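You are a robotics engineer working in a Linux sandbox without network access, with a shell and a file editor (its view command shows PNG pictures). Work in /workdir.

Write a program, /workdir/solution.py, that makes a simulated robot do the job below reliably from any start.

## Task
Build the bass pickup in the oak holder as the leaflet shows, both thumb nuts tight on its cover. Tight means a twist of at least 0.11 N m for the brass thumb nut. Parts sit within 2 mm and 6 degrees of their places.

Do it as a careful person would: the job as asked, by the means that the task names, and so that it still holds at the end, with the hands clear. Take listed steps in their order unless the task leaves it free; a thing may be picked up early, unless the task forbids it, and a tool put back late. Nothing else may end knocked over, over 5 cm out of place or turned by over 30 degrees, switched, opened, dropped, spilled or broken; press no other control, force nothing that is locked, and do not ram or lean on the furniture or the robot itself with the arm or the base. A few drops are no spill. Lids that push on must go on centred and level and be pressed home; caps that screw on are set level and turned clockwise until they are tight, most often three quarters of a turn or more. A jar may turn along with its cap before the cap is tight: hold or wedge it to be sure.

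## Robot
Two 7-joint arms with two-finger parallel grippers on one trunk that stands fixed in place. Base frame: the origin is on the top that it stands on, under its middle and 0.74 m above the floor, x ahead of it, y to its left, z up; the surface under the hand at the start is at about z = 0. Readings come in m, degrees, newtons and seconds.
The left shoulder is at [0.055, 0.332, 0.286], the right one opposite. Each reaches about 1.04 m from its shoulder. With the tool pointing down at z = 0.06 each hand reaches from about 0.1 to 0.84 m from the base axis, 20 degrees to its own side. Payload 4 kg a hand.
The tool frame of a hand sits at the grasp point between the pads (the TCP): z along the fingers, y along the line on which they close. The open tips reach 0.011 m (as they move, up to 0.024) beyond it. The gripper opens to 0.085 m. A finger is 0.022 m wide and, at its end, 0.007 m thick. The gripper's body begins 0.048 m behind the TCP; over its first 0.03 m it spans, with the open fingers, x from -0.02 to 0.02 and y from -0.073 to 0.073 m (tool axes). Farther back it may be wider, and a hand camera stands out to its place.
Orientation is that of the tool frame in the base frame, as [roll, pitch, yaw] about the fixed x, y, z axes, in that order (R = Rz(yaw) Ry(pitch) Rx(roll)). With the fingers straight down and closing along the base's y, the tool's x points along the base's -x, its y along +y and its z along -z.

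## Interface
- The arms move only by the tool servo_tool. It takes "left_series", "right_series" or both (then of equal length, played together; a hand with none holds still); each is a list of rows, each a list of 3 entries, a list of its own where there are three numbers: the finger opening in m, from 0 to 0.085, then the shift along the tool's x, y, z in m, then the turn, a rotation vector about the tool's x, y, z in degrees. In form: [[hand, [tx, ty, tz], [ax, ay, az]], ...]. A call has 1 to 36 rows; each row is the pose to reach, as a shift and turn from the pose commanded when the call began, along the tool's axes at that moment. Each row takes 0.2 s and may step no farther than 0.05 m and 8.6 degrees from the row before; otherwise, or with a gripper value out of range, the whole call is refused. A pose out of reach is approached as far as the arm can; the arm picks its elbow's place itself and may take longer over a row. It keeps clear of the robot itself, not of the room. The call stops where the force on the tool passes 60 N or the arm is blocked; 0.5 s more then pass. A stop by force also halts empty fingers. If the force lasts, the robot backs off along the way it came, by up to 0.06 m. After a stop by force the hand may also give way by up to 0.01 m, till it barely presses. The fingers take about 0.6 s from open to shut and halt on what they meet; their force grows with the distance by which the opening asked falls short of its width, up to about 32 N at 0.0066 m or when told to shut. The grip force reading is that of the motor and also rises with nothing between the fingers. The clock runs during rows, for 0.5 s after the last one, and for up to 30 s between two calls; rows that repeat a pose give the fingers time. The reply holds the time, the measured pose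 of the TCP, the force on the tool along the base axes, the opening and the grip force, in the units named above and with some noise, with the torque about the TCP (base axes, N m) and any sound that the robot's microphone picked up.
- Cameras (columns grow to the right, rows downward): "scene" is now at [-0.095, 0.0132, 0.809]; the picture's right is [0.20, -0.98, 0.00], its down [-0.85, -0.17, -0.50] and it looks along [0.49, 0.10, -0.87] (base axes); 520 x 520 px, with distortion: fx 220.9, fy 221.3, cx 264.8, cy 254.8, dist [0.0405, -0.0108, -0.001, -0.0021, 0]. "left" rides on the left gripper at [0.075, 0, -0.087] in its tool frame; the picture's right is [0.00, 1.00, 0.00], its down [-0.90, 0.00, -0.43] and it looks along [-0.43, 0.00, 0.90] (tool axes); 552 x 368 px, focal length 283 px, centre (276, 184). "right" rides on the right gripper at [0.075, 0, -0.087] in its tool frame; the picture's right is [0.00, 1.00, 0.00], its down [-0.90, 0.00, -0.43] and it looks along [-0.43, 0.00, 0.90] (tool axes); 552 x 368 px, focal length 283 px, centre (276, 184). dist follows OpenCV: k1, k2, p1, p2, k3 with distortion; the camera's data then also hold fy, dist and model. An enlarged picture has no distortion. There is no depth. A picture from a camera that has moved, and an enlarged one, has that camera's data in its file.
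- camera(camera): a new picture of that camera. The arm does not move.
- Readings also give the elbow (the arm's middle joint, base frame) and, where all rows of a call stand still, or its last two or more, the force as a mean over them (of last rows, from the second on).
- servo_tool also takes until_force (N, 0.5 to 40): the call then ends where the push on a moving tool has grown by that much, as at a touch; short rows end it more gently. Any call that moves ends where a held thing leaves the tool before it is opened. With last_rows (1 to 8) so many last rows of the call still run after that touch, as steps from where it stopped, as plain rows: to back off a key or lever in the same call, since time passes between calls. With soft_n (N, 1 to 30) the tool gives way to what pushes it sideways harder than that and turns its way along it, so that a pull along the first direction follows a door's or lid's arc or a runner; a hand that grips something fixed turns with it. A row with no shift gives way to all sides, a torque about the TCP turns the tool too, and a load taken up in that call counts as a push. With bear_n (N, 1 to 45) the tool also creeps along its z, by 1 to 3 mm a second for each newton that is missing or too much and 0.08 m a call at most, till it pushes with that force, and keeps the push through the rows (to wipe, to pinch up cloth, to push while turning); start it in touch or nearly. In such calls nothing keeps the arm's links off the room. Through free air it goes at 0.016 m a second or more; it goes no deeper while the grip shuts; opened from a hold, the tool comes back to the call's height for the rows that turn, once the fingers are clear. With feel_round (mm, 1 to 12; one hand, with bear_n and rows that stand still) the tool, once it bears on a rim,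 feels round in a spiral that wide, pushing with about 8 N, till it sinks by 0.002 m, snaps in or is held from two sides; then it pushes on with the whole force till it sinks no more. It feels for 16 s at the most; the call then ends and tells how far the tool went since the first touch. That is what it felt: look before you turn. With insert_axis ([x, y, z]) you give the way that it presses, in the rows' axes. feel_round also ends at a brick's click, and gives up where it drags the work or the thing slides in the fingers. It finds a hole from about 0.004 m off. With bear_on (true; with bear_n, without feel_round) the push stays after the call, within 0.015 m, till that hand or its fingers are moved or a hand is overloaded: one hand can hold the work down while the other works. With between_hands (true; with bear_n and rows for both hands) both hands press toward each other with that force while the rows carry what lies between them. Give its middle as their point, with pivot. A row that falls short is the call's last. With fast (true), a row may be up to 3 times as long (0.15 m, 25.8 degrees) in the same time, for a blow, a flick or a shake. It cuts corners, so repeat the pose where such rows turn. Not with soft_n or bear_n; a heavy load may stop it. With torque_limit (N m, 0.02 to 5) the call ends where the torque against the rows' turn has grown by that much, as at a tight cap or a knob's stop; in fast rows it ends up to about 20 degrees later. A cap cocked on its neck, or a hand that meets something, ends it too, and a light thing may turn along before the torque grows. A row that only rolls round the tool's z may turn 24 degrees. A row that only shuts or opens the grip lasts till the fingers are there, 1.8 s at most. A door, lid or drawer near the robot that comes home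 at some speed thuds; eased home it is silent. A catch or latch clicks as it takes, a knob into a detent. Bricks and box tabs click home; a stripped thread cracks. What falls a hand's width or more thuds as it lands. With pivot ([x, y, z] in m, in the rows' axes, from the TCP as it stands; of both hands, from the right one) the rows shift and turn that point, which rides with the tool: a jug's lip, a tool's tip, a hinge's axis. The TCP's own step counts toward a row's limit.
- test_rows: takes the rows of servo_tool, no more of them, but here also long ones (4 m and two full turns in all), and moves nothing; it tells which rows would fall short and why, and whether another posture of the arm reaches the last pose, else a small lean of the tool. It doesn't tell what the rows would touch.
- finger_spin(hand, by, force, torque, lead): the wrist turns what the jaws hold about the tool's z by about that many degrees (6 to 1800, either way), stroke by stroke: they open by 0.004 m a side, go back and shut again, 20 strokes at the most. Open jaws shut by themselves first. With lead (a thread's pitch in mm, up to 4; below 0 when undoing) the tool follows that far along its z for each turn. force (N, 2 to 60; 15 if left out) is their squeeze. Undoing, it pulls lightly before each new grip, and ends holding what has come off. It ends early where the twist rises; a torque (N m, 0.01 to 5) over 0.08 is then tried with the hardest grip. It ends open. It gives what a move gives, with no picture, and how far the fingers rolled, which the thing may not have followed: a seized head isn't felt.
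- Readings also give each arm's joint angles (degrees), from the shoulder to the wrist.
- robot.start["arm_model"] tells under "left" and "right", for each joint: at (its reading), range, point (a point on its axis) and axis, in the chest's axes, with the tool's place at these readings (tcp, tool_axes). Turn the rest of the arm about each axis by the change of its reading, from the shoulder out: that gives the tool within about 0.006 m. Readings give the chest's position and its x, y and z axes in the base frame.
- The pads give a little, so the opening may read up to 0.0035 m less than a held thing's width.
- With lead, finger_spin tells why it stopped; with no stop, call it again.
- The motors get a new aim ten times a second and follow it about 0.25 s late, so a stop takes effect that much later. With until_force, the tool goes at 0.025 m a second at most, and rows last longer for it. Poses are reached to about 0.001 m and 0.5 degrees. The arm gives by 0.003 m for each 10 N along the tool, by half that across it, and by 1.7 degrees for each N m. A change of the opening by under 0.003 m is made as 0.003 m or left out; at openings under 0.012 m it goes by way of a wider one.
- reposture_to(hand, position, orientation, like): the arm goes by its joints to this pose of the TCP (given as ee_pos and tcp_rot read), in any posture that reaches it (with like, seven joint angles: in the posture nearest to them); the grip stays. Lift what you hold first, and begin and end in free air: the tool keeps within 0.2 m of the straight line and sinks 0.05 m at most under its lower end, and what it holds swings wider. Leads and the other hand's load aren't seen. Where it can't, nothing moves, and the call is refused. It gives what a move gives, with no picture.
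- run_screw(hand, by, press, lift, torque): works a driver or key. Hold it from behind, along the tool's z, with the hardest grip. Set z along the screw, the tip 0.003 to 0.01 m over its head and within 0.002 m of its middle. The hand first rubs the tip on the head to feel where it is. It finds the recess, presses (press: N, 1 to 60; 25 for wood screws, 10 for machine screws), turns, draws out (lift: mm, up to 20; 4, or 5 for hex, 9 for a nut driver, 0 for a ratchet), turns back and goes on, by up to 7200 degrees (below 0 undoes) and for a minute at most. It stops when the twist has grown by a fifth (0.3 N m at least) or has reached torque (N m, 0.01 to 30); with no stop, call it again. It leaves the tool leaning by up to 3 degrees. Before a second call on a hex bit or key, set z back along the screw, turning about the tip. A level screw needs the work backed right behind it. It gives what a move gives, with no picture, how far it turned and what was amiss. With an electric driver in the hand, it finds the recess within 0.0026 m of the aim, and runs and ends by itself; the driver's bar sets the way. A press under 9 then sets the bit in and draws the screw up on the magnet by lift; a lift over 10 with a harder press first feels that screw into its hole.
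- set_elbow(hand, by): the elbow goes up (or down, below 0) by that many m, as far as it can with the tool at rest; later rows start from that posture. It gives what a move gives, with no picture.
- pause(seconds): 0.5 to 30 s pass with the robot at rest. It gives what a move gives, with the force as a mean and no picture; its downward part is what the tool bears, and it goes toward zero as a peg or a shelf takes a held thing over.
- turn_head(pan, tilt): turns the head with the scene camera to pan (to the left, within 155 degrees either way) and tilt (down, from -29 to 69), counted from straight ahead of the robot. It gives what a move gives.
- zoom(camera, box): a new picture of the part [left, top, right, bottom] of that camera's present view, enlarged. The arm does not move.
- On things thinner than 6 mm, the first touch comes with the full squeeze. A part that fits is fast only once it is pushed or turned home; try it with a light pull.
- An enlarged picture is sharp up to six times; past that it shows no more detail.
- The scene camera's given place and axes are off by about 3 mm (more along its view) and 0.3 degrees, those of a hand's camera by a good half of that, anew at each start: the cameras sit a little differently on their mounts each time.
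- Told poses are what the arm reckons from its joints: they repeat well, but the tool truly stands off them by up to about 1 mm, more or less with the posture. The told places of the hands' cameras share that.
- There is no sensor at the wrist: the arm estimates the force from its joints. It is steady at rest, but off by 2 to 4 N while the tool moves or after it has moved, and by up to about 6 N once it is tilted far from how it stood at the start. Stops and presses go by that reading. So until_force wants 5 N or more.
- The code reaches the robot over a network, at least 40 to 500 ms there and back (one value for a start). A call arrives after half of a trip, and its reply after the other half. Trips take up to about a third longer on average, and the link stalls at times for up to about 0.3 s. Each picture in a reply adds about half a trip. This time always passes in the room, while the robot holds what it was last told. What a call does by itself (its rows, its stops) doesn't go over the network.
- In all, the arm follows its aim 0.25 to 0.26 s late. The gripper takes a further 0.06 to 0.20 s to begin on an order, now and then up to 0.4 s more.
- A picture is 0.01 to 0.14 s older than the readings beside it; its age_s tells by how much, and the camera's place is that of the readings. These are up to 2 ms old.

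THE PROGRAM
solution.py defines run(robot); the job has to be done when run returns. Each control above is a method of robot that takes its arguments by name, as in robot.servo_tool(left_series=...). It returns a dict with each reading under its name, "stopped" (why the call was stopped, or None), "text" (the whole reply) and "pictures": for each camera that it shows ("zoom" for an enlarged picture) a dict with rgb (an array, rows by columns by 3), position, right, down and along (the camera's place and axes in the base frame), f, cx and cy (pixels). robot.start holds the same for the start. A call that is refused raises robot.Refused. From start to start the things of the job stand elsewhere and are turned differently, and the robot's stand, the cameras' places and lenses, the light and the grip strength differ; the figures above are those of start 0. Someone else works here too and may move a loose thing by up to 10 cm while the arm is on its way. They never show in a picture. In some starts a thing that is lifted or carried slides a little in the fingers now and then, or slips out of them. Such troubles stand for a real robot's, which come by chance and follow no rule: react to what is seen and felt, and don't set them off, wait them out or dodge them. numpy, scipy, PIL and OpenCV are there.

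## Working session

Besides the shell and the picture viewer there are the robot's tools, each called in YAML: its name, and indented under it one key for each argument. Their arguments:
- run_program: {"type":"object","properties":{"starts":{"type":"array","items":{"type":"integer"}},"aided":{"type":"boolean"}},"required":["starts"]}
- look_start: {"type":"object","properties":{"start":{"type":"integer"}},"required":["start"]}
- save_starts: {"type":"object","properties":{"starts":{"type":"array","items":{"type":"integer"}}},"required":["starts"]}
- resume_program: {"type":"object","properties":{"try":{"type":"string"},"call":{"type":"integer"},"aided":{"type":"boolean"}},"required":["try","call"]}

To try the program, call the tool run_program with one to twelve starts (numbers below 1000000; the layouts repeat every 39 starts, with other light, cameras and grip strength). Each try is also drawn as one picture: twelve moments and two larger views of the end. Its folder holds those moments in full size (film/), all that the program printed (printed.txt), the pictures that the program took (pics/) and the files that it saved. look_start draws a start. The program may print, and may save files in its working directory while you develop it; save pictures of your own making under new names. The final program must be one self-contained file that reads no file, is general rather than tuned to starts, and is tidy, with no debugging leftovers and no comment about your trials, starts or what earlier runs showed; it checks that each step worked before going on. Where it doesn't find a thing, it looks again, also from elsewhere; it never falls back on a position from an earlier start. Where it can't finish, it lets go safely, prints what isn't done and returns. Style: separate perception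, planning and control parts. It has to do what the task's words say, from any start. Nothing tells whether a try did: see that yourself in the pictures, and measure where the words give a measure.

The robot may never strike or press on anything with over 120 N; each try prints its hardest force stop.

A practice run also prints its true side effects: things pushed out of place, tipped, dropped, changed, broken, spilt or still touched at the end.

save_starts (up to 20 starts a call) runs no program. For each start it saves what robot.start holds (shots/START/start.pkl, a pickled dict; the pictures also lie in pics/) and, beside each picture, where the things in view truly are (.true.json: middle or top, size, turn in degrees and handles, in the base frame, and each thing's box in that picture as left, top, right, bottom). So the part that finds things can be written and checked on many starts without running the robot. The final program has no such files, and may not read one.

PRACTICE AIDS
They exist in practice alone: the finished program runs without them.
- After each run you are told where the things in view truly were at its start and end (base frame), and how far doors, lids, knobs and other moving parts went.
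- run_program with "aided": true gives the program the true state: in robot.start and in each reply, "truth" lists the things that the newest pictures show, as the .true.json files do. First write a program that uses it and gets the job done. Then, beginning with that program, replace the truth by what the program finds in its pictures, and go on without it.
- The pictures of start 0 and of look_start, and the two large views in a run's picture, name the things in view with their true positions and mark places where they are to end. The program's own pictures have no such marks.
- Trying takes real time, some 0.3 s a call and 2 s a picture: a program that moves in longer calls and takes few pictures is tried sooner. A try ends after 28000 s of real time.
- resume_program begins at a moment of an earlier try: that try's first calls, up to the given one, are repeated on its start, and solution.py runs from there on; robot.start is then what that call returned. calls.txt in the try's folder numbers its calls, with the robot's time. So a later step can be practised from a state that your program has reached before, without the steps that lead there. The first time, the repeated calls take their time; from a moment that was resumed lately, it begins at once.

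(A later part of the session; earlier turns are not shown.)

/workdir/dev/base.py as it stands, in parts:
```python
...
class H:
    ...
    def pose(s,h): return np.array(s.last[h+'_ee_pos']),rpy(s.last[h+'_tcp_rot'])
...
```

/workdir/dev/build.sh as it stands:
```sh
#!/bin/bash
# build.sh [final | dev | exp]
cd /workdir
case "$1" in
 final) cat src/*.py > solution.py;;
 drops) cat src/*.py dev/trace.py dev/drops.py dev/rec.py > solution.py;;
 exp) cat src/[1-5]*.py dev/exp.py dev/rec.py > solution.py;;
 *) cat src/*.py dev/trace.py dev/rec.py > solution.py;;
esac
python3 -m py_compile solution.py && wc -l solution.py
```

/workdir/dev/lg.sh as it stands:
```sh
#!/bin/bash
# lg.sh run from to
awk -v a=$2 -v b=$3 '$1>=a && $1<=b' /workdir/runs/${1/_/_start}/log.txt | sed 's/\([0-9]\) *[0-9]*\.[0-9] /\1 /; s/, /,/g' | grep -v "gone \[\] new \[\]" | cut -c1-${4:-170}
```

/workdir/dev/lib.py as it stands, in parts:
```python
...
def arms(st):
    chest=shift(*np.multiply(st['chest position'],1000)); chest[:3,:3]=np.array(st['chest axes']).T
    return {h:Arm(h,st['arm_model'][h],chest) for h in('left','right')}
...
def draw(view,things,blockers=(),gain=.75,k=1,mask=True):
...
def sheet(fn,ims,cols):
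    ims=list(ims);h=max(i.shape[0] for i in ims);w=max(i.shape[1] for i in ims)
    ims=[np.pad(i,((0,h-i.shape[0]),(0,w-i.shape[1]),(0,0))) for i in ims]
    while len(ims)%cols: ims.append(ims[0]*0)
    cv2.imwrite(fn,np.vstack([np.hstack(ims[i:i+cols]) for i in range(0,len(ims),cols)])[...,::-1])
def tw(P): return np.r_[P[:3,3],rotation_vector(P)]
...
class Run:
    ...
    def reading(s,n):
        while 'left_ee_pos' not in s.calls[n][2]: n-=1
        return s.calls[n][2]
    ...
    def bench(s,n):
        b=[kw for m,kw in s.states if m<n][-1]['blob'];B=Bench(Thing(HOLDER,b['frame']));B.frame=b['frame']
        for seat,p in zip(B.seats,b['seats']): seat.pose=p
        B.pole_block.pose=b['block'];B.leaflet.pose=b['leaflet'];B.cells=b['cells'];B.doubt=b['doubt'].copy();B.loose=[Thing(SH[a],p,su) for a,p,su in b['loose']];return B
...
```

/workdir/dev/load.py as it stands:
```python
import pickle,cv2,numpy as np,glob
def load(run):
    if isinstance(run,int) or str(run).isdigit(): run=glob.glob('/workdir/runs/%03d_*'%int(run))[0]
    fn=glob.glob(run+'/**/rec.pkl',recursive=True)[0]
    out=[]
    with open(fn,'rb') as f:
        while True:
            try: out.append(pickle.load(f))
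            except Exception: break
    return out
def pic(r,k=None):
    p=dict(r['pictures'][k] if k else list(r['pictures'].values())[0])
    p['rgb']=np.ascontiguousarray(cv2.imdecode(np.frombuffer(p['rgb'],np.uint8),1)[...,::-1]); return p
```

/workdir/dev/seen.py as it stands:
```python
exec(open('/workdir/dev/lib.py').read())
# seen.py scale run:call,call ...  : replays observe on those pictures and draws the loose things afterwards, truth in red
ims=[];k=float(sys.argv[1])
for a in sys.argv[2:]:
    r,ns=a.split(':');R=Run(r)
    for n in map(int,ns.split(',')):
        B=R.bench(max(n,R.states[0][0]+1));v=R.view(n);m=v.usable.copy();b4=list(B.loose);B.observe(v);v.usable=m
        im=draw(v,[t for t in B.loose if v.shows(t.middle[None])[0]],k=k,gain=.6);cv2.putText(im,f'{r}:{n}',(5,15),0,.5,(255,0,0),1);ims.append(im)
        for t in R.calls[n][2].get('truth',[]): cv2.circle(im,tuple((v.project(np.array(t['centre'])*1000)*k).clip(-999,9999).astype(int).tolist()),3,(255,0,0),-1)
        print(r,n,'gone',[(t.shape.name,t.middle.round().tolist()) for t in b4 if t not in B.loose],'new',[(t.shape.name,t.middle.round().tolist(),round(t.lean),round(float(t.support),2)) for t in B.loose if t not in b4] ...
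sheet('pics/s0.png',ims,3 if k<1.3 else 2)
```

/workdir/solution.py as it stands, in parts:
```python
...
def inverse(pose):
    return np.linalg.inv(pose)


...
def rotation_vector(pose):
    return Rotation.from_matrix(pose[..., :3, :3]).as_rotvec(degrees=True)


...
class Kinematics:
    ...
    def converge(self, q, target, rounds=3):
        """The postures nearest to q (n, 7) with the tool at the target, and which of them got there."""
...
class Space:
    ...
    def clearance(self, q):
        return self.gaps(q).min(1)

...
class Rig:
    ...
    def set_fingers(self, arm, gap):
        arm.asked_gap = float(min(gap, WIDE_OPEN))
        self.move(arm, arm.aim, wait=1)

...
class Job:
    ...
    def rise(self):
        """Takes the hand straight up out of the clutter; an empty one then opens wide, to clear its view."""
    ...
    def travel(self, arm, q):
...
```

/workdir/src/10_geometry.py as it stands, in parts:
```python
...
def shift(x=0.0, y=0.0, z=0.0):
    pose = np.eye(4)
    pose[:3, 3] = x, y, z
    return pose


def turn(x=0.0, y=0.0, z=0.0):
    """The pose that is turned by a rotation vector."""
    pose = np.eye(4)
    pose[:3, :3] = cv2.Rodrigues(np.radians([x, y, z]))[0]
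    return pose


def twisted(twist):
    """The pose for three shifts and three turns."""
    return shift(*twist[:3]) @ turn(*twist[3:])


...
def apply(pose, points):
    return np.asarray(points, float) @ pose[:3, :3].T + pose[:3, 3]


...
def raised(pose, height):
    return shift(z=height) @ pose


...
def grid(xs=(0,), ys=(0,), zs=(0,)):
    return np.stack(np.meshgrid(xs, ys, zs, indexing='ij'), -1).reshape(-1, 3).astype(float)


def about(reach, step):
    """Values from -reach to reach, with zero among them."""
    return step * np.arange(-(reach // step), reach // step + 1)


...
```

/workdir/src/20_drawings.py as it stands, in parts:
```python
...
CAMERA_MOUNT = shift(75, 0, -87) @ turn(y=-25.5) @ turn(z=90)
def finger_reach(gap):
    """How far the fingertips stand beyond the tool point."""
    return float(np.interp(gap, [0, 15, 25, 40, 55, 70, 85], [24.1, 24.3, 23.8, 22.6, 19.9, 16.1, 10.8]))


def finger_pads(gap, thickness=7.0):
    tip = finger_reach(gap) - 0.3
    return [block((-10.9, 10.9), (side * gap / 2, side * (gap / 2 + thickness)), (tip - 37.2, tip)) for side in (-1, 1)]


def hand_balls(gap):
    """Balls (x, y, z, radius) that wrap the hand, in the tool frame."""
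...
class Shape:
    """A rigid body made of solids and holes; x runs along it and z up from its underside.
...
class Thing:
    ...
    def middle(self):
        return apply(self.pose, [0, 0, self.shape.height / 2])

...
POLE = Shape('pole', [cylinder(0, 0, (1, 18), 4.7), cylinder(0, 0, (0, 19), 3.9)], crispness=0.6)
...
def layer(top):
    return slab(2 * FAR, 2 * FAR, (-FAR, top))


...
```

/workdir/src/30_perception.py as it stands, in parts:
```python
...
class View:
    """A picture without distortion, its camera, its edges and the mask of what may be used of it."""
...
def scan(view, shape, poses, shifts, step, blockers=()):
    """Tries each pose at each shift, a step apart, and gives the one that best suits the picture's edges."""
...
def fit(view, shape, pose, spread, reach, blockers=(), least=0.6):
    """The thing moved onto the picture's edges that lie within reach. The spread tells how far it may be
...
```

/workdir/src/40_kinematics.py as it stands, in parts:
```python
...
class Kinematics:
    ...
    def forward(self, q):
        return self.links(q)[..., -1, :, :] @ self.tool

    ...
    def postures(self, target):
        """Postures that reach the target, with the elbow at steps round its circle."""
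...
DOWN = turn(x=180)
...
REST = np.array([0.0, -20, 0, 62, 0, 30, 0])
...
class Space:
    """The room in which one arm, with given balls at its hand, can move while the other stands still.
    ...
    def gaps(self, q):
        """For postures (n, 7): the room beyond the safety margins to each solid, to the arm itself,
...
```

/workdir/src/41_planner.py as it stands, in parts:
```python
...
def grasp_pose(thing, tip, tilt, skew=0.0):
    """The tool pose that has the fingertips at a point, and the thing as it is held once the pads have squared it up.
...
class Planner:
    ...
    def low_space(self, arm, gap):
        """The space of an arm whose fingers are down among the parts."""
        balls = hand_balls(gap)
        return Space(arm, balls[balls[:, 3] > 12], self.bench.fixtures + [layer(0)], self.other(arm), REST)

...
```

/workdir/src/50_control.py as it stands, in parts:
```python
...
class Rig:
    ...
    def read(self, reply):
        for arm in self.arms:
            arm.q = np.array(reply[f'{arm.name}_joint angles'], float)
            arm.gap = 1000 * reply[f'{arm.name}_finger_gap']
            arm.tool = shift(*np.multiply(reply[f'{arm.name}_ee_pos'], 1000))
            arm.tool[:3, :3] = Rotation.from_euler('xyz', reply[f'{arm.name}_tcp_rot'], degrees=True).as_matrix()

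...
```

View /workdir/pics/s0.png

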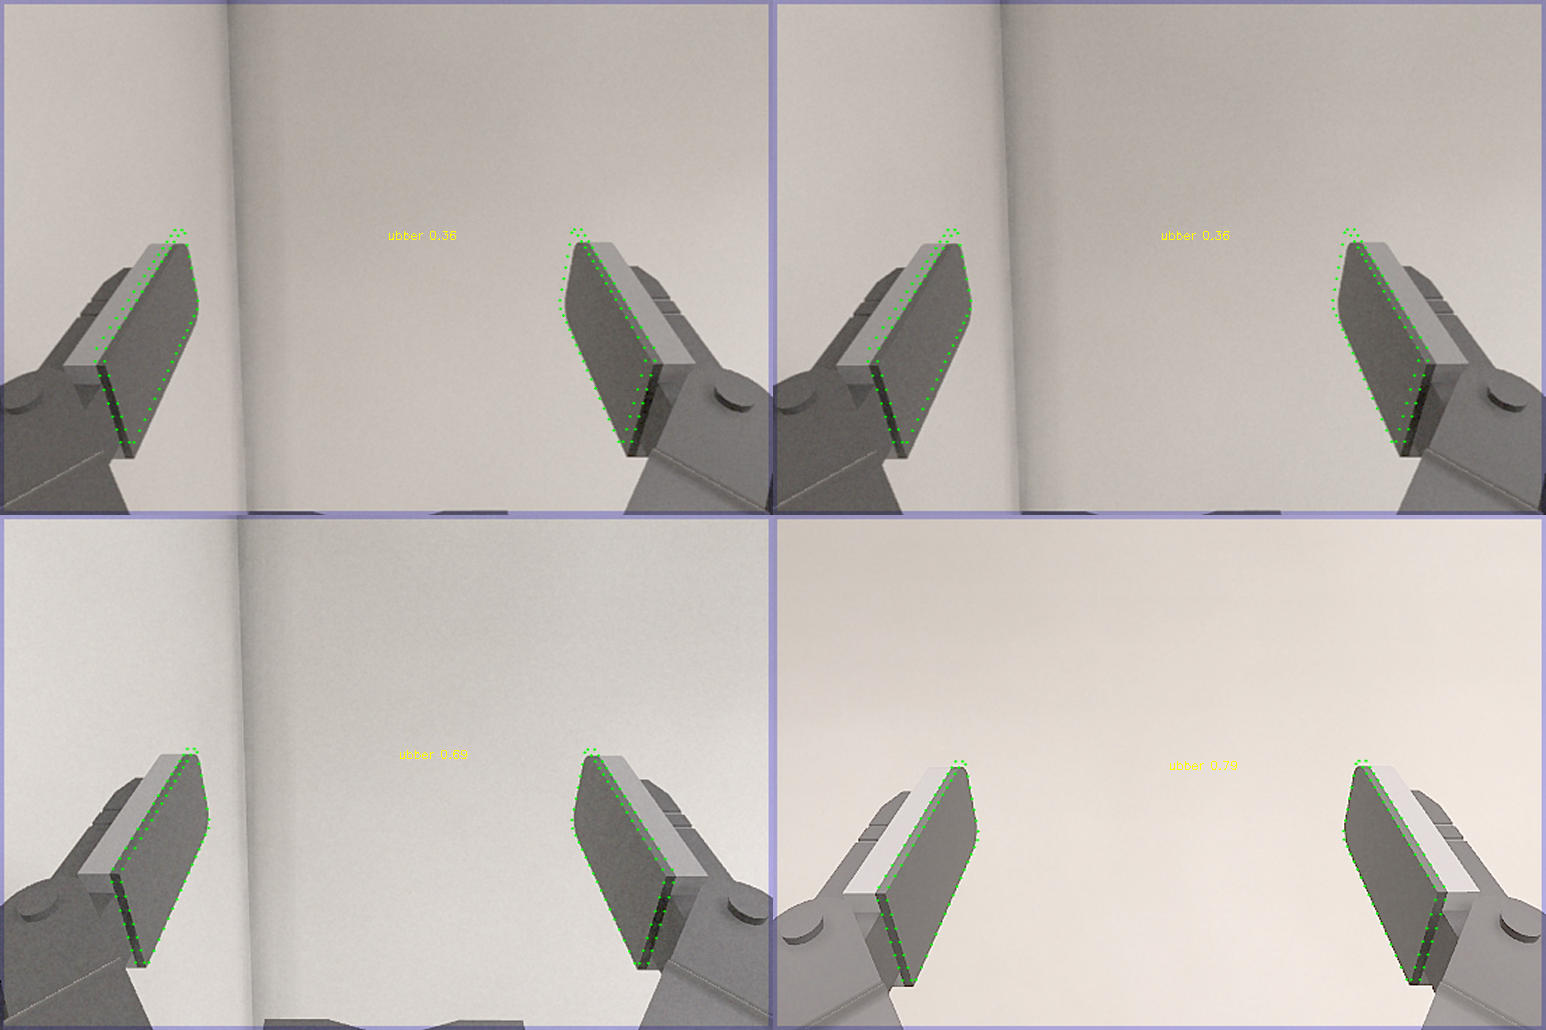

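```bash
cd /workdir && export OMP_NUM_THREADS=1 OPENBLAS_NUM_THREADS=1 && cat > /tmp/a.py <<'E'
exec(open('/workdir/dev/lib.py').read())
R=Run('035_39');name,kw,r=R.calls[4];v=View(pic(r),CAMERA_MOUNT);gap=1000*R.reading(4)['left_finger_gap'];print(gap,kw)
pads=Shape('rubber',finger_pads(gap,1.5))
res=[]
for s in grid(about(6,2),about(6,2),about(8,2)):
    t=fit(v,pads,shift(*s),[3,3,3,.03,.03,.1],1.2);res.append((t.support,*tw(t.pose)))
res=np.array(sorted(res,reverse=True));np.set_printoptions(precision=2);print(res[:6]);print(res[20:100:15])
t0=time.time();print(tw(scan(v,pads,[np.eye(4)],grid(about(6,.75),about(6,.75),about(7.5,.75)),.75)),time.time()-t0)
t=fit(v,pads,twisted(res[0,1:]),[3,3,3,.03,.03,.1],.8);print(t.support,tw(t.pose))
t2=fit(v,pads,twisted(res[0,1:]),[3,3,3,1,1,1],.8);print(t2.support,tw(t2.pose))
sheet('pics/s0.png',[draw(v,[t],k=1.4,gain=.5),draw(v,[t2],k=1.4,gain=.5)],2)
E
python3 /tmp/a.py
```

```text
85.1 {'camera': 'left', 'box': [71.77442391400902, 95.69923188534534, 480.22557608599095, 368.0]}
[[ 0.64  0.63 -1.05  1.59  0.01  0.   -0.07]
 [ 0.64  0.64 -1.05  1.58  0.01  0.   -0.06]
 [ 0.42  1.8  -1.74  0.51  0.    0.   -0.06]
 [ 0.4   1.78 -0.28  0.46  0.01  0.    0.  ]
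 [ 0.37  0.63 -0.98  7.49  0.    0.    0.01]
 [ 0.36  1.8  -1.77  2.67  0.    0.   -0.08]]
[[ 0.28  4.11 -3.26 -3.68 -0.    0.   -0.04]
 [ 0.25  1.75 -0.24 -8.28  0.    0.    0.02]
 [ 0.21  1.82 -1.73  8.64 -0.    0.   -0.02]
 [ 0.19 -7.45  6.06  4.67 -0.    0.    0.02]
 [ 0.18 -0.56 -1.7  -3.66 -0.    0.   -0.  ]
 [ 0.18 -7.47  6.03 -1.26 -0.   -0.    0.01]]
[ 1.5  -1.5   2.25  0.    0.    0.  ] 0.041059017181396484
0.6467144517853188 [ 0.63 -1.06  1.6   0.01  0.   -0.11]
0.6646846149773744 [ 0.66 -1.07  1.61  0.14  0.12 -0.11]
```

```bash
cd /workdir && export OMP_NUM_THREADS=1 OPENBLAS_NUM_THREADS=1 && dev/lg.sh 035_74 0 30 400 | grep "survey\|observe" | cut -c1-300 | tail -4; dev/lg.sh 035_74 255 350 190 | grep -v "register\|remeasure\|held\|attempt\|lower\|inspect" | head -50; ls shots | tr '\n' ' '; cat dev/kin.py | head -40
```

```text
  17 observe gone [] new ['thumb nut@[466.1,330.6,6.0] h-0 up1.00 s0.73','pole@[425.0,297.7,9.5] h-0 up1.00 s0.64']
  20 observe gone [] new ['pole@[588.8,426.1,9.5] h-0 up1.00 s0.58']
  24 survey [334.4,176.8,0.7,-0.0,-0.0,89.5] leaflet 0.70 block 0.42 {'base plate': 1,'cover': 1,'coil': 2,'magnet': 2,'thumb nut': 2,'pole': 9}
  26 observe gone [] new ['magnet@[187.8,55.1,3.3] h97 up1.00 s0.84']
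 258 insert near pole 2 True
 262 fetching [pole@[428.5,297.0,4.6] h75 up0.00 s0.54,Move(left [424.9,283.7,26.5] tilt-38 yaw-105 gap25 c2.0)]
 264 observe gone ['pole@[428.5,297.0,4.6] h75 up0.00 s0.54'] new ['pole@[416.2,294.5,9.5] h0 up1.00 s1.15']
 264 !! SETBACK near pole 3 the pole has gone from its place
 266 look_at [[428.5,297.0,4.6],210] -> view
 266 fetching [pole@[415.3,294.3,9.5] h0 up1.00 s0.85,Move(left [415.3,294.3,33.2] tilt0 yaw-75 gap25 c1.8)]
 268 fetching [pole@[415.2,294.6,9.5] h0 up1.00 s0.91,Move(left [415.2,294.6,33.2] tilt0 yaw-75 gap25 c1.7)]
 274 bring [near pole 3] -> Move(left [322.7,176.7,60.9] tilt-1 yaw-90 gap13 c1.4)
 279 insert near pole 3 True
 283 fetching [pole@[234.4,350.9,15.7] h-61 up0.27 s0.55,Move(left [248.1,350.4,37.5] tilt-38 yaw-2 gap25 c5.8)]
 285 observe gone ['pole@[234.4,350.9,15.7] h-61 up0.27 s0.55'] new []
 285 !! SETBACK near pole 4 the pole has gone from its place
 287 look_at [[234.4,350.9,15.7],210] -> view
 287 observe gone [] new ['pole@[53.1,405.5,9.5] h-0 up1.00 s0.77']
 287 fetching [pole@[580.4,422.0,9.5] h-0 up1.00 s0.62,Move(left [573.2,429.2,32.9] tilt-10 yaw135 gap25 c9.3)]
 289 fetching [pole@[577.0,421.2,9.5] h-0 up1.00 s0.79,Move(left [569.8,425.4,31.8] tilt-20 yaw150 gap18 c14.5)]
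 291 fetching [pole@[577.6,421.6,9.5] h-0 up1.00 s0.95,Move(left [570.4,428.9,32.8] tilt-10 yaw135 gap25 c7.4)]
 300 bring [near pole 4] -> Move(left [322.6,187.3,60.4] tilt-20 yaw-90 gap13 c5.1)
 305 insert near pole 4 True
 309 fetching [None,None]
 309 fetching [None,None]
 309 !! SETBACK near pole 5 the pole cannot be got at
 315 look_at [[53.1,405.5,9.5],210] -> view
 315 observe gone [] new ['pole@[54.1,405.0,9.5] h-0 up1.00 s0.68']
 316 fetching [None,None]
 316 fetching [None,None]
 316 !! SETBACK near pole 5 the pole cannot be got at
 318 look_at [[54.1,405.0,9.5],210] -> view
 318 observe gone [] new ['pole@[53.9,404.9,9.5] h0 up1.00 s0.66']
 319 fetching [None,None]
 319 fetching [None,None]
 319 !! SETBACK near pole 5 the pole cannot be got at
 321 look_at [[53.9,404.9,9.5],210] -> view
 321 observe gone [] new ['pole@[54.0,405.0,9.5] h-0 up1.00 s0.59']
 324 look_at [[454.4,176.4,8.0]] -> view
 326 look_at [[375.4,456.7,8.0]] -> view
 326 fetching [None,None]
 326 fetching [None,None]
 326 !! SETBACK near pole 5 the pole cannot be got at
 329 look_at [[54.0,405.0,9.5],210] -> view
 329 observe gone [] new ['pole@[53.6,405.4,9.5] h0 up1.00 s0.73']
 332 look_at [[154.9,317.4,8.0]] -> view
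 334 look_at [[515.0,336.2,8.0]] -> view
 334 fetching [None,None]
 334 fetching [None,None]
 334 !! SETBACK near pole 5 the pole cannot be got at
 337 look_at [[53.6,405.4,9.5],210] -> view
 337 observe gone [] new ['pole@[54.1,405.3,9.5] h0 up1.00 s0.67']
 341 look_at [[53.7,-22.2,8.0]] -> view
 344 look_at [[54.7,257.8,8.0]] -> view
0 1 10 11 12 13 14 15 16 17 18 19 2 20 21 22 23 24 25 26 27 28 29 3 30 31 32 33 34 35 36 37 38 4 5 6 7 8 9 # kinematic dry run of the job on true layouts
exec(open('/workdir/dev/lib.py').read())
import multiprocessing as mp,os
LAY=pickle.load(open('/workdir/dev/layouts.pkl','rb'));ST=Run('017_8').calls[0][2];V=int(os.environ.get('V',0))
class FakeView:
    usable=np.ones((2,2),'u1')
    def beside(s,x): return s.usable
class FakeRig(Rig):
    def __init__(s):
        A=arms(ST);s.arms=[A['right'],A['left']];s.travel=0
        for a in s.arms: s.put(a,REST)
    def put(s,a,q): a.q=np.array(q,float);a.tool=a.aim=a.kinematics.forward(a.q)
    def hop(s,a,q): s.travel+=abs(q-a.q).max()/20;s.put(a,q)
    def move(s,a,goal,stride=15,wait=0,**o):
        q=a.q[None];start=a.aim
        for sh in np.linspace(0,1,6)[1:]: q,ok=a.kinematics.converge(q,between_poses(start,goal,sh))
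        s.put(a,q[0]);a.gap=a.asked_gap or s.width;return False
    def spin(s,a,*k): return 'torque asked'
    def look(s,a,p): return FakeView()
Bench.observe=lambda s,v:None;Bench.register=lambda s,v,b=(),reach=3:True;Bench.remeasure=lambda s,v,seat:None
Bench.inspect=lambda s,v,seat:(Thing(seat.shape,s.target(seat)),s.inside is seat)
measure_held=lambda v,t,h:h
class FakeJob(Job):
    def pick(s,thing,move):
        s.rig.width=thing.breadth;s.note('pick',thing.shape.name,thing.middle.round(),move.arm.name,'tilt %.0f c%.1f'%(np.degrees(np.arccos(-move.tool[2,2])),move.cost));return Job.pick(s,thing,move)
    def drag(s,thing,move):
        s.note('drag',thing.shape.name,thing.middle.round(),move.stroke.round(),move.arm.name,'tilt %.0f c%.1f'%(np.degrees(np.arccos(-move.tool[2,2])),move.cost));s.drags=getattr(s,'drags',[])+[(thing.shape.name,thing.middle[:2].round().tolist())];s.rig.width=0;Job.drag(s,thing,move)
    def look_at(s,*a):
        s.bench.loose+=s.__dict__.pop('lost',[]);return FakeView()
    def fetch(s,seat):
        was=list(s.bench.loose)
        try: Job.fetch(s,seat)
        except Setback:
            s.lost=[t for t in was if t not in s.bench.loose];raise
    def insert(s,seat,move):
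        r=Job.insert(s,seat,move);s.bench.inside=seat if r else None;return r
    def set_down(s): Job.set_down(s);s.downs.append((s.bench.loose[-1].shape.name[-4:],s.last));s.note('  down',s.bench.loose[-1].middle.round())
    def note(s,*a):
        if a[0]=='pick': s.last=a[2][:2].astype(int).tolist()
        if V: print(*a)
```

```bash
cd /workdir && export OMP_NUM_THREADS=1 OPENBLAS_NUM_THREADS=1 && sed -n 40,80p dev/kin.py; cat > /tmp/a.py <<'E'
exec(open('/workdir/dev/lib.py').read())
R=Run('024_35');seen={}
for n in R.calls:
    for t in R.calls[n][2].get('truth',[]):
        if 'steel pole' in t['name']: seen.setdefault((t['name'],t.get('id'),round(t['centre'][0]*100),round(t['centre'][1]*100)),n)
print([ (k[2:],n) for k,n in seen.items() if k[2]<15])
print(R.calls[0][2]['truth'][0])
LAY=pickle.load(open('/workdir/dev/layouts.pkl','rb'));print(type(LAY),type(LAY[0]));print(LAY[35])
E
python3 /tmp/a.py | cut -c1-1800
```

```text
        if V: print(*a)
    def attempt(s,seat):
        try: Job.attempt(s,seat)
        except Setback as e: s.note('!!',e);s.sb.append(str(e));raise
def lying(c,yaw): return shift(c[0],c[1])@turn(z=yaw)@attitudes(POLE)[1]
def one(k):
    global Rig,ATTEMPTS
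    random.seed(k);h,P=LAY[k%39];Rig0=Rig;Rig=lambda r:FakeRig();J=FakeJob(None);Rig=Rig0;J.downs=[];J.sb=[];ATTEMPTS=26
    B=J.bench=J.planner.bench=Bench(Thing(HOLDER,shift(*h)@turn(z=90)));B.doubt*=0;B.inside=None
    B.loose=[Thing(SH[n],lying(c,y+90) if t>45 else shift(c[0],c[1],max(0,round(c[2]-SH[n].height/2-.5)))@turn(z=y)) for n,c,y,t in P] if k<39 else []
    rng=np.random.default_rng(k)
    for shape,n in KIT.items():
        while sum(t.shape is shape for t in B.loose)<n:
            c=rng.choice(B.cells[B.within(B.cells)&(norm(B.cells-[*h,0])<(200 if k<39 else 370))&(B.cells[:,0]>20)])+rng.uniform(-10,10,3);y=rng.uniform(0,360)
            t=Thing(shape,shift(*c[:2])@turn(z=y)@attitudes(shape)[rng.integers(1,2+(shape is NUT))] if shape.round and k>=39 and rng.random()<.3 else shift(*c[:2])@turn(z=y))
            if distances(t.outline(),solids_of(B.things)+B.fixtures+[cylinder(55,s*332,(0,300),55) for s in SIDES]+B.leaflet.solids).min()>6 and distances(np.vstack([o.outline() for o in B.things]),t.solids).min()>6: B.loose.append(t)
    t0=time.process_time();fails=[]
    for seat in B.seats[1:]:
        for _ in range(ATTEMPTS):
            try: J.attempt(seat)
            except Setback: pass
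            if J.done(seat): break
        else:
            t=J.arm.held.moved(J.arm.tool) if J.arm.held else max((t for t in B.loose if t.shape is seat.shape),key=B.troubles,default=Thing(NUT,np.eye(4)));J.arm.held=None
            fails.append((seat.name,t.middle.round().astype(int).tolist(),round(heading(t.pose)%180),round(t.lean),J.sb[-1][-22:] if J.sb else ''));seat.pose=seat.host.pose@seat.place;J.tight.add(seat);J.unseen=None
            if t in B.loose: B.loose.remove(t)
    print(k,int(h[1]),'cpu %.0f move %.0f sb %d downs %d'%(time.process_time()-t0,J.rig.travel,len(J.sb),len(J.downs)),getattr(J,'drags',''),J.downs[:int(os.environ.get('D',0))] or '','FAIL %s'%fails if fails else '',flush=True)
if __name__=='__main__':
    ks=sum((list(range(*map(int,a.split(':')))) if ':' in a else [int(a)] for a in sys.argv[1:]),[])
    mp.Pool(2).map(one,ks,1) if len(ks)>1 else one(ks[0])
[((5, 40), 137)]
{'name': 'pickup base plate', 'centre': [0.372, -0.011, 0.019], 'size': [0.148, 0.052, 0.038], 'yaw': -5.0, 'tilt': 0, 'foot_top_z': [0.0, 0.038]}
<class 'dict'> <class 'tuple'>
(array([334, 177]), [('base plate', array([372., -11.,  19.]), -5.0, 0), ('magnet', array([ 555., -119.,    3.]), 142.0, 0), ('coil', array([131., 195.,   7.]), 144.0, 0), ('magnet', array([188.,  54.,   3.]), 97.0, 0), ('coil', array([371., 415.,   7.]), -130.0, 0), ('pole', array([248., 158.,  10.]), 89.0, 0), ('pole', array([578., 422.,  10.]), -106.0, 0), ('pole', array([258.,   1.,  10.]), -165.0, 0), ('pole', array([248., 267.,  10.]), 125.0, 0), ('pole', array([264., 226.,  10.]), 65.0, 0), ('pole', array([364., 319.,  10.]), 24.0, 0), ('pole', array([416., 295.,  10.]), -121.0, 0), ('pole', array([333., 334.,  10.]), 17.0, 0), ('cover', array([429., 176.,  12.]), 98.0, 0), ('thumb nut', array([456.,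 327.,   6.]), -20.0, 0)])
```

```bash
cd /workdir && export OMP_NUM_THREADS=1 OPENBLAS_NUM_THREADS=1 && cat > /tmp/a.py <<'E'
exec(open('/workdir/dev/lib.py').read())
R=Run('035_74');B=R.bench(310);A=arms(R.calls[0][2]);P=Planner([A['right'],A['left']]);P.bench=B
for a in A.values(): a.q=REST.copy();a.tool=a.kinematics.forward(REST)
arm=A['left'];t=[t for t in B.loose if t.shape is POLE][0];print(t.middle,arm.kinematics.shoulder)
out=[]
for tilt in (-62,-56,-50,-42,42,50,56):
  for az in range(0,360,10):
    h=max(9,.6+11*np.sin(np.radians(abs(tilt))))
    tool,held=grasp_pose(Thing(POLE,t.pose@turn(z=az)),t.middle+[0,0,h-9.5],tilt)
    row=[]
    for up in (0,30,60):
        q=arm.kinematics.postures(raised(tool,up))
        if not len(q): break
        S=Space(arm,hand_balls(20 if up<60 else 85),B.fixtures+[layer(0)],A['right'],REST) if up else P.low_space(arm,20)
        g=S.gaps(q);k=g.min(1).argmax();row.append((g[k].min(),int(g[k].argmin()),g[k][-4]))
    else: out.append((row[0][0],tilt,az,np.round(row,0).tolist(),q[k].round()))
for o in sorted(out,key=lambda o:-o[0])[:14]: print(*o[1:])
print(len(B.fixtures))
E
python3 /tmp/a.py; dev/lg.sh 035_74 285 316 200 | head -3; python3 dev/seen.py 1.2 035_74:287,315,318,321 2>&1 | tail -3
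```

```text
 285 observe gone ['pole@[234.4,350.9,15.7] h-61 up0.27 s0.55'] new []
 285 !! SETBACK near pole 4 the pole has gone from its place
 287 look_at [[234.4,350.9,15.7],210] -> view
035_74 315 gone [] new [('pole', [54.0, 405.0, 9.0], 0, 0.69)]
035_74 318 gone [] new [('pole', [54.0, 405.0, 9.0], 0, 0.6)]
035_74 321 gone [] new [('pole', [54.0, 405.0, 9.0], 0, 0.56)]Traceback (most recent call last):
  File "/tmp/a.py", line 4, in <module>
    arm=A['left'];t=[t for t in B.loose if t.shape is POLE][0];print(t.middle,arm.kinematics.shoulder)
                    ~~~~~~~~~~~~~~~~~~~~~~~~~~~~~~~~~~~~~~~^^^
IndexError: list index out of range
```

View /workdir/pics/s0.png

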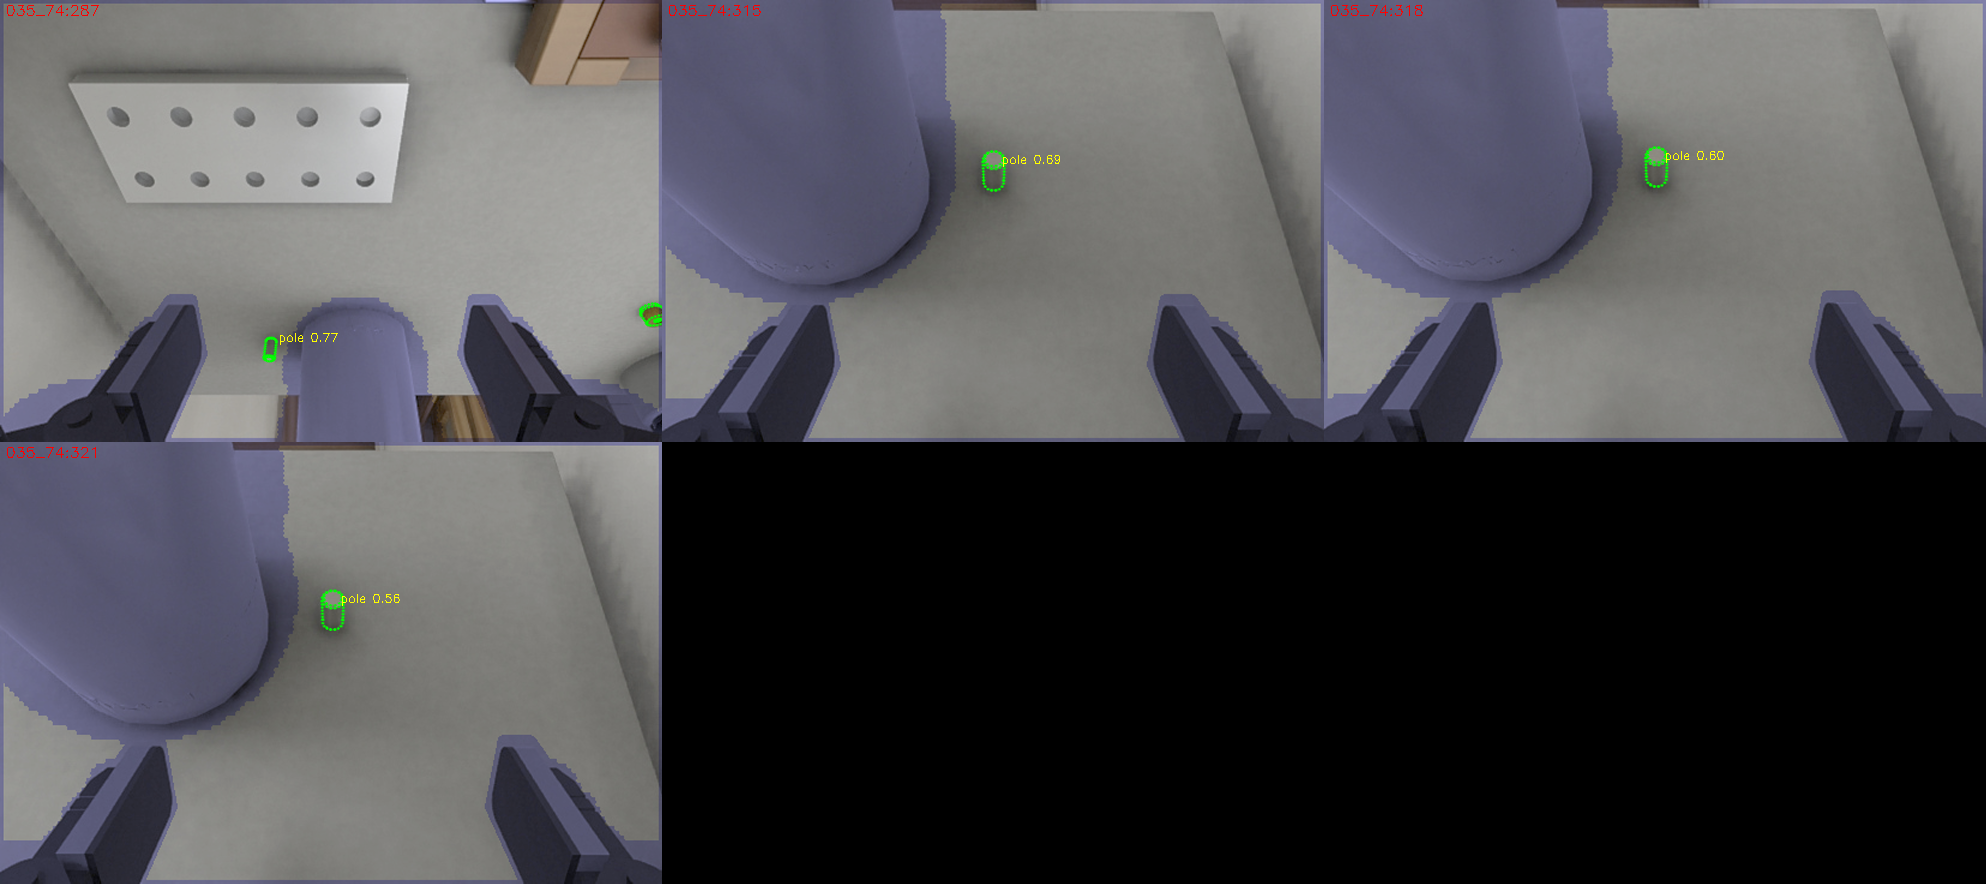

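```bash
cd /workdir && export OMP_NUM_THREADS=1 OPENBLAS_NUM_THREADS=1 && sed -i 's/R.bench(310)/R.bench(309)/' /tmp/a.py && python3 /tmp/a.py
```

```text
[ 53.1 405.5   9.5] [ 60.1 330.  285.7]
-50 20 [[-8.0, 14.0, -8.0], [-8.0, 14.0, -8.0], [-31.0, 14.0, -31.0]] [ 10.  67.  71. 139. -30.  61.  74.]
50 200 [[-8.0, 14.0, -8.0], [-8.0, 14.0, -8.0], [-31.0, 14.0, -31.0]] [  10.   67.   71.  139.  -30.   61. -106.]
56 200 [[-13.0, 0.0, -7.0], [-13.0, 0.0, -7.0], [-30.0, 14.0, -30.0]] [  10.   71.   66.  135.  -28.   65. -110.]
56 190 [[-14.0, 14.0, -14.0], [-12.0, 14.0, -12.0], [-36.0, 14.0, -36.0]] [  19.   71.   66.  137.  -29.   62. -109.]
-50 10 [[-16.0, 14.0, -16.0], [-15.0, 14.0, -15.0], [-37.0, 14.0, -37.0]] [ 19.  67.  71. 141. -31.  58.  76.]
50 190 [[-16.0, 14.0, -16.0], [-15.0, 14.0, -15.0], [-37.0, 14.0, -37.0]] [  19.   67.   71.  141.  -30.   58. -104.]
-56 10 [[-19.0, 13.0, -14.0], [-12.0, 14.0, -12.0], [-36.0, 14.0, -36.0]] [ 19.  71.  66. 137. -29.  62.  71.]
-56 20 [[-19.0, 13.0, -7.0], [-13.0, 0.0, -7.0], [-30.0, 14.0, -30.0]] [ 10.  71.  66. 135. -28.  65.  70.]
-56 0 [[-22.0, 14.0, -22.0], [-23.0, 14.0, -23.0], [-43.0, 14.0, -43.0]] [ 28.  71.  66. 140. -29.  59.  73.]
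56 180 [[-22.0, 14.0, -22.0], [-23.0, 14.0, -23.0], [-43.0, 14.0, -43.0]] [  28.   71.   66.  140.  -29.   59. -107.]
-50 0 [[-23.0, 14.0, -23.0], [-26.0, 14.0, -26.0], [-43.0, 14.0, -43.0]] [-17.  42.   0. 142.  18.  46.  -2.]
50 180 [[-23.0, 14.0, -23.0], [-26.0, 14.0, -26.0], [-43.0, 14.0, -43.0]] [-28.  44. -14. 142.  26.  50. 166.]
-56 350 [[-31.0, 14.0, -31.0], [-34.0, 14.0, -34.0], [-48.0, 14.0, -48.0]] [ 38.  71.  66. 142. -30.  57.  74.]
56 170 [[-31.0, 14.0, -31.0], [-34.0, 14.0, -34.0], [-48.0, 14.0, -48.0]] [  38.   71.   66.  142.  -30.   57. -106.]
13
```

```bash
cd /workdir && export OMP_NUM_THREADS=1 OPENBLAS_NUM_THREADS=1 && cat > /tmp/exp.py <<'E'
def _exp(job):
    B,P,rig=job.bench,job.planner,job.rig;arm=rig.arms[1];t=[t for t in B.loose if t.shape is POLE][0]
    def G(tilt,az,dy=0,h=10): return grasp_pose(Thing(POLE,t.pose@turn(z=az)),t.middle+[0,dy,h-9.5],tilt)[0]
    pre=shift(85,10,65)@G(-50,15)
    q=arm.kinematics.postures(pre);S=Space(arm,hand_balls(85),B.fixtures+[layer(52)],rig.arms[0],REST);c=S.clearance(q);print(c.round(),q[c.argmax()].round())
    job.rise();job.travel(arm,q[c.argmax()]);print(arm.q,arm.tool[:3,3])
    for gap in (20,):
      rig.set_fingers(arm,gap)
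      for tilt,az,dy in [(-50,20,0),(-50,10,0),(-50,0,0),(-50,-10,0),(-42,20,0),(-42,10,0),(-56,15,0),(-35,20,0),(-50,20,-10),(-50,20,-18),(-50,10,-10)]:
        rows=[]
        for goal in (raised(G(tilt,az,dy),65),G(tilt,az,dy)):
            w=inverse(arm.aim)@goal;rows.append([gap/1000,(w[:3,3]/1000).tolist(),rotation_vector(w).tolist()])
        r=rig.robot.test_rows(left_series=rows)
        qq=arm.kinematics.converge(arm.q[None],G(tilt,az,dy),8)[0];g=P.low_space(arm,gap).gaps(qq)[0]
        print(tilt,az,dy,'own %.0f wall %.0f'%(g[-4],g[0]),r['text'][:260].replace('\n',' '))
E
python3 dev/resume.py 035_74 308 "x" 0 "_exp(job);return" && cat /tmp/exp.py >> solution.py
```

```text
2360 solution.py
state at 306 near pole 4
```

resume_program:
  try: "035_start74"
  call: 306

```text
start 74: the program ran to its end; ended at 634 s after 22 calls; force stops 0; side effects: none; picture: runs/036_start74/film.png
truly, at the start (base frame, m): pickup base plate middle [0.372, -0.011, 0.019], turned -5.0 degrees; bar magnet middle [0.555, -0.119, 0.003], turned 142.0 degrees; wound coil middle [0.131, 0.195, 0.007], turned 144.0 degrees; bar magnet middle [0.188, 0.054, 0.003], turned 97.0 degrees; wound coil middle [0.371, 0.415, 0.007], turned -130.0 degrees; steel pole middle [0.248, 0.158, 0.01], turned 89.0 degrees; steel pole middle [0.219, 0.283, 0.01], turned 148.0 degrees; steel pole middle [0.578, 0.422, 0.01], turned -106.0 degrees; steel pole middle [0.258, 0.001, 0.01], turned -165.0 degrees; steel pole middle [0.248, 0.267, 0.01], turned 125.0 degrees; steel pole middle [0.264, 0.226, 0.01], turned 65.0 degrees; steel pole middle [0.364, 0.319, 0.01], turned 24.0 degrees; steel pole middle [0.416, 0.295, 0.01], turned -121.0 degrees; steel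 pole middle [0.333, 0.334, 0.01], turned 17.0 degrees; pickup cover middle [0.429, 0.176, 0.012], turned 98.0 degrees; brass thumb nut middle [0.102, 0.087, 0.006], turned -135.0 degrees
truly, at the end (base frame, m): pickup base plate middle [0.334, 0.177, 0.035], turned 90.0 degrees; wound coil middle [0.322, 0.177, 0.035], turned -90.0 degrees; wound coil middle [0.346, 0.178, 0.035], turned 90.0 degrees; steel pole middle [0.347, 0.16, 0.037], turned 80.0 degrees; steel pole middle [0.346, 0.196, 0.037], turned 146.0 degrees; steel pole middle [0.323, 0.194, 0.037], turned 10.0 degrees; steel pole middle [0.346, 0.178, 0.037], turned 107.0 degrees; steel pole middle [0.346, 0.141, 0.037], turned 145.0 degrees; steel pole middle [0.323, 0.141, 0.037], turned -56.0 degrees; steel pole middle [0.323, 0.177, 0.037], turned -139.0 degrees; steel pole middle [0.322, 0.159, 0.037], turned -12.0 degrees; pickup cover middle [0.429, 0.176, 0.012], turned 98.0 degrees; brass thumb nut middle [0.102, 0.087, 0.006], turned -135.0 degrees; brass thumb nut middle [0.456, 0.327, 0.006], turned -20.0 degrees
 -98. -139. -176. -206.
 -230.] [ 19.  67.  70. 125. -29.  75.  64.]
[ 17.5  64.   66.9 125.3 -26.7  73.5  60.5] [155.8 420.7  90.5]
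-50 20 0 own -8 wall -6 left hand would fall short: row 1, 2 (row 1: the arm would meet the robot's body; short by 0.012 m and 1.0 degrees; no clear posture reaches the last pose from here; it does with the tool turned by [-3.0, -12.0, 8.0] degrees about the base axes)
-50 10 0 own -16 wall 36 left hand would fall short: row 1, 2 (row 1: the arm would meet the robot's body; short by 0.017 m and 1.0 degrees; no clear posture reaches the last pose from here)
-50 0 0 own -23 wall 62 left hand would fall short: row 1, 2 (row 1: the arm would meet the robot's body; short by 0.021 m and 4.0 degrees; no clear posture reaches the last pose from here)
-50 -10 0 own -32 wall 74 left hand would fall short: row 1, 2 (row 1: the arm would meet the robot's body; short by 0.028 m and 8.0 degrees; no clear posture reaches the last pose from here)
-42 20 0 own -11 wall 6 left hand would fall short: row 1, 2 (row 1: the arm would meet the robot's body; short by 0.015 m and 2.0 degrees; no clear posture reaches the last pose from here; it does with the tool turned by [-10.0, -4.0, 10.0] degrees about the base axes)
-42 10 0 own -17 wall 44 left hand would fall short: row 1, 2 (row 1: the arm would meet the robot's body; short by 0.019 m and 2.0 degrees; no clear posture reaches the last pose from here)
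-56 15 0 own -10 wall 8 left hand would fall short: row 1, 2 (row 1: the arm would meet the robot's body; short by 0.013 m and 1.0 degrees; no clear posture reaches the last pose from here; it does with the tool turned by [-3.0, -12.0, 9.0] degrees about the base axes)
-35 20 0 own -14 wall 15 left hand would fall short: row 1, 2 (row 1: joint 4 at its end (1 is at the shoulder); short by 0.017 m and 3.0 degrees; no clear posture reaches the last pose from here)
-50 20 -10 own -17 wall 4 left hand would fall short: row 1, 2 (row 1: the arm would meet the robot's body; short by 0.03 m and 2.0 degrees; no clear posture reaches the last pose from here)
-50 20 -18 own -24 wall 12 left hand would fall short: row 1, 2 (row 1: the arm would meet the robot's body; short by 0.038 m and 2.0 degrees; no clear posture reaches the last pose from here)
-50 10 -10 own -24 wall 45 left hand would fall short: row 1, 2 (row 1: the arm would meet the robot's body; short by 0.031 m and 2.0 degrees; no clear posture reaches the last pose from here)
real time 9 cpu 1
```

```bash
cd /workdir && export OMP_NUM_THREADS=1 OPENBLAS_NUM_THREADS=1 && cat > /tmp/a.py <<'E'
exec(open('/workdir/dev/lib.py').read())
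R=Run('035_74');B=R.bench(309);A=arms(R.calls[0][2]);P=Planner([A['right'],A['left']]);P.bench=B
for a in A.values(): a.q=REST.copy();a.tool=a.kinematics.forward(REST)
arm=A['left'];t=[t for t in B.loose if t.shape is POLE][0]
def G(tilt,az,dy=0,h=10): return grasp_pose(Thing(POLE,t.pose@turn(z=az)),t.middle+[0,dy,h-9.5],tilt)[0]
def worst(tool,gap):
    b=hand_balls(gap);c=apply(tool,b[:,:3]);d=np.hypot(c[:,0]-55,c[:,1]-332)-b[:,3]
    return 'finger %.0f link %.0f body %.0f'%(d[b[:,3]<12].min(),d[(b[:,3]>12)&(b[:,3]<=20)&(b[:,2]>-70)].min(),d[b[:,3]>20].min())
for tilt,az,dy in [(-50,20,0),(-50,10,0),(-50,0,0),(-42,20,0),(-56,15,0),(-50,20,-10),(-50,20,-18)]: print(tilt,az,dy,worst(G(tilt,az,dy),20))
for tilt,az,rv in [(-50,20,[-3,-12,8]),(-42,20,[-10,-4,10]),(-56,15,[-3,-12,9])]:
    T=G(tilt,az);T2=T.copy();T2[:3,:3]=turn(*rv)[:3,:3]@T[:3,:3];print('ok',-T2[:3,2].round(2),worst(T2,20))
out=[]
tips=grid((-11,11),(-7,7),[finger_reach(0)])
for tilt in (25,35,42,48,55,62):
  for az in range(0,50,5):
   for spin in range(0,360,15):
    tool=shift(*t.middle[:2],19)@turn(z=az)@DOWN@turn(y=-tilt)@turn(z=spin)
    h=apply(tool,tips)[:,2];edge=tips[h<h.min()+.1].mean(0);tool=tool@shift(*-edge)
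    q=arm.kinematics.postures(tool)
    if not len(q): continue
    g=Space(arm,hand_balls(0),B.fixtures+[layer(0)],A['right'],REST).gaps(q);k=g.min(1).argmax()
    out.append((round(g[k].min(),1),tilt,az,spin,int(g[k].argmin()),'own %.0f wall %.0f'%(g[k][-4],g[k][0]),worst(tool,0),q[k].round()))
for o in sorted(out,key=lambda o:-o[0])[:22]: print(*o)
E
python3 /tmp/a.py
```

```text
-50 20 0 finger 53 link 58 body 84
-50 10 0 finger 51 link 51 body 74
-50 0 0 finger 50 link 43 body 64
-42 20 0 finger 53 link 55 body 76
-56 15 0 finger 53 link 57 body 84
-50 20 -10 finger 44 link 50 body 77
-50 20 -18 finger 36 link 44 body 72
ok [0.5 0.4 0.8] finger 53 link 61 body 85
ok [0.5 0.5 0.7] finger 51 link 61 body 87
ok [0.6 0.4 0.7] finger 52 link 60 body 86
3.2 62 10 75 13 own 5 wall 20 finger 69 link 71 body 87 [ 15.  81.  57. 132. -33.  62. 143.]
1.7 62 5 75 14 own 2 wall 44 finger 69 link 68 body 83 [ 20.  81.  57. 133. -34.  61. 144.]
1.7 62 5 255 14 own 2 wall 9 finger 69 link 68 body 83 [ 20.  81.  57. 133. -34.  61. -36.]
1.6 55 15 75 14 own 2 wall 4 finger 69 link 68 body 84 [ 11.  76.  61. 136. -36.  58. 149.]
1.5 62 10 255 0 own 5 wall 2 finger 69 link 71 body 87 [ 15.  81.  57. 132. -33.  62. -37.]
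0.6 62 15 165 0 own 1 wall 1 finger 63 link 66 body 72 [  11.   80.   58.  131.  -33.   63. -127.]
-0.5 55 15 90 14 own -0 wall 11 finger 61 link 67 body 83 [ 12.  77.  61. 136. -37.  59. 163.]
-0.5 55 15 270 14 own -0 wall 0 finger 61 link 67 body 83 [ 12.  77.  61. 136. -37.  59. -17.]
-0.6 62 10 90 13 own -0 wall 28 finger 62 link 68 body 86 [ 17.  81.  57. 132. -34.  63. 158.]
-0.6 62 10 270 13 own -0 wall 6 finger 62 link 68 body 86 [ 17.  81.  57. 132. -34.  63. -22.]
-0.6 62 15 90 13 own -0 wall 4 finger 61 link 70 body 90 [ 12.  81.  57. 131. -34.  64. 157.]
-0.7 55 10 90 14 own -1 wall 34 finger 62 link 66 body 79 [ 17.  77.  61. 137. -38.  58. 164.]
-0.7 55 10 270 14 own -1 wall 7 finger 62 link 66 body 79 [ 17.  77.  61. 137. -38.  58. -16.]
-0.8 62 5 90 14 own -1 wall 53 finger 62 link 66 body 82 [ 22.  81.  57. 133. -35.  62. 159.]
-0.8 62 5 270 14 own -1 wall 14 finger 62 link 66 body 82 [ 22.  81.  57. 133. -35.  62. -21.]
-0.9 48 20 90 14 own -1 wall -0 finger 60 link 66 body 79 [  8.  72.  65. 141. -41.  56. 169.]
-1.3 55 15 345 14 own -1 wall 9 finger 63 link 63 body 83 [ 12.  76.  61. 137. -37.  58.  59.]
-1.4 55 10 75 14 own -1 wall 26 finger 69 link 65 body 80 [ 15.  76.  61. 137. -37.  57. 150.]
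-1.4 55 10 255 14 own -1 wall 3 finger 69 link 65 body 80 [ 15.  76.  61. 137. -37.  57. -30.]
-1.4 62 0 75 14 own -1 wall 63 finger 69 link 65 body 79 [ 25.  81.  57. 134. -34.  59. 145.]
-1.4 62 0 255 14 own -1 wall 17 finger 69 link 65 body 79 [ 25.  81.  57. 134. -34.  59. -35.]
-1.4 62 15 60 0 own -1 wall -1 finger 66 link 66 body 85 [ 11.  80.  58. 131. -33.  63. 128.]
```

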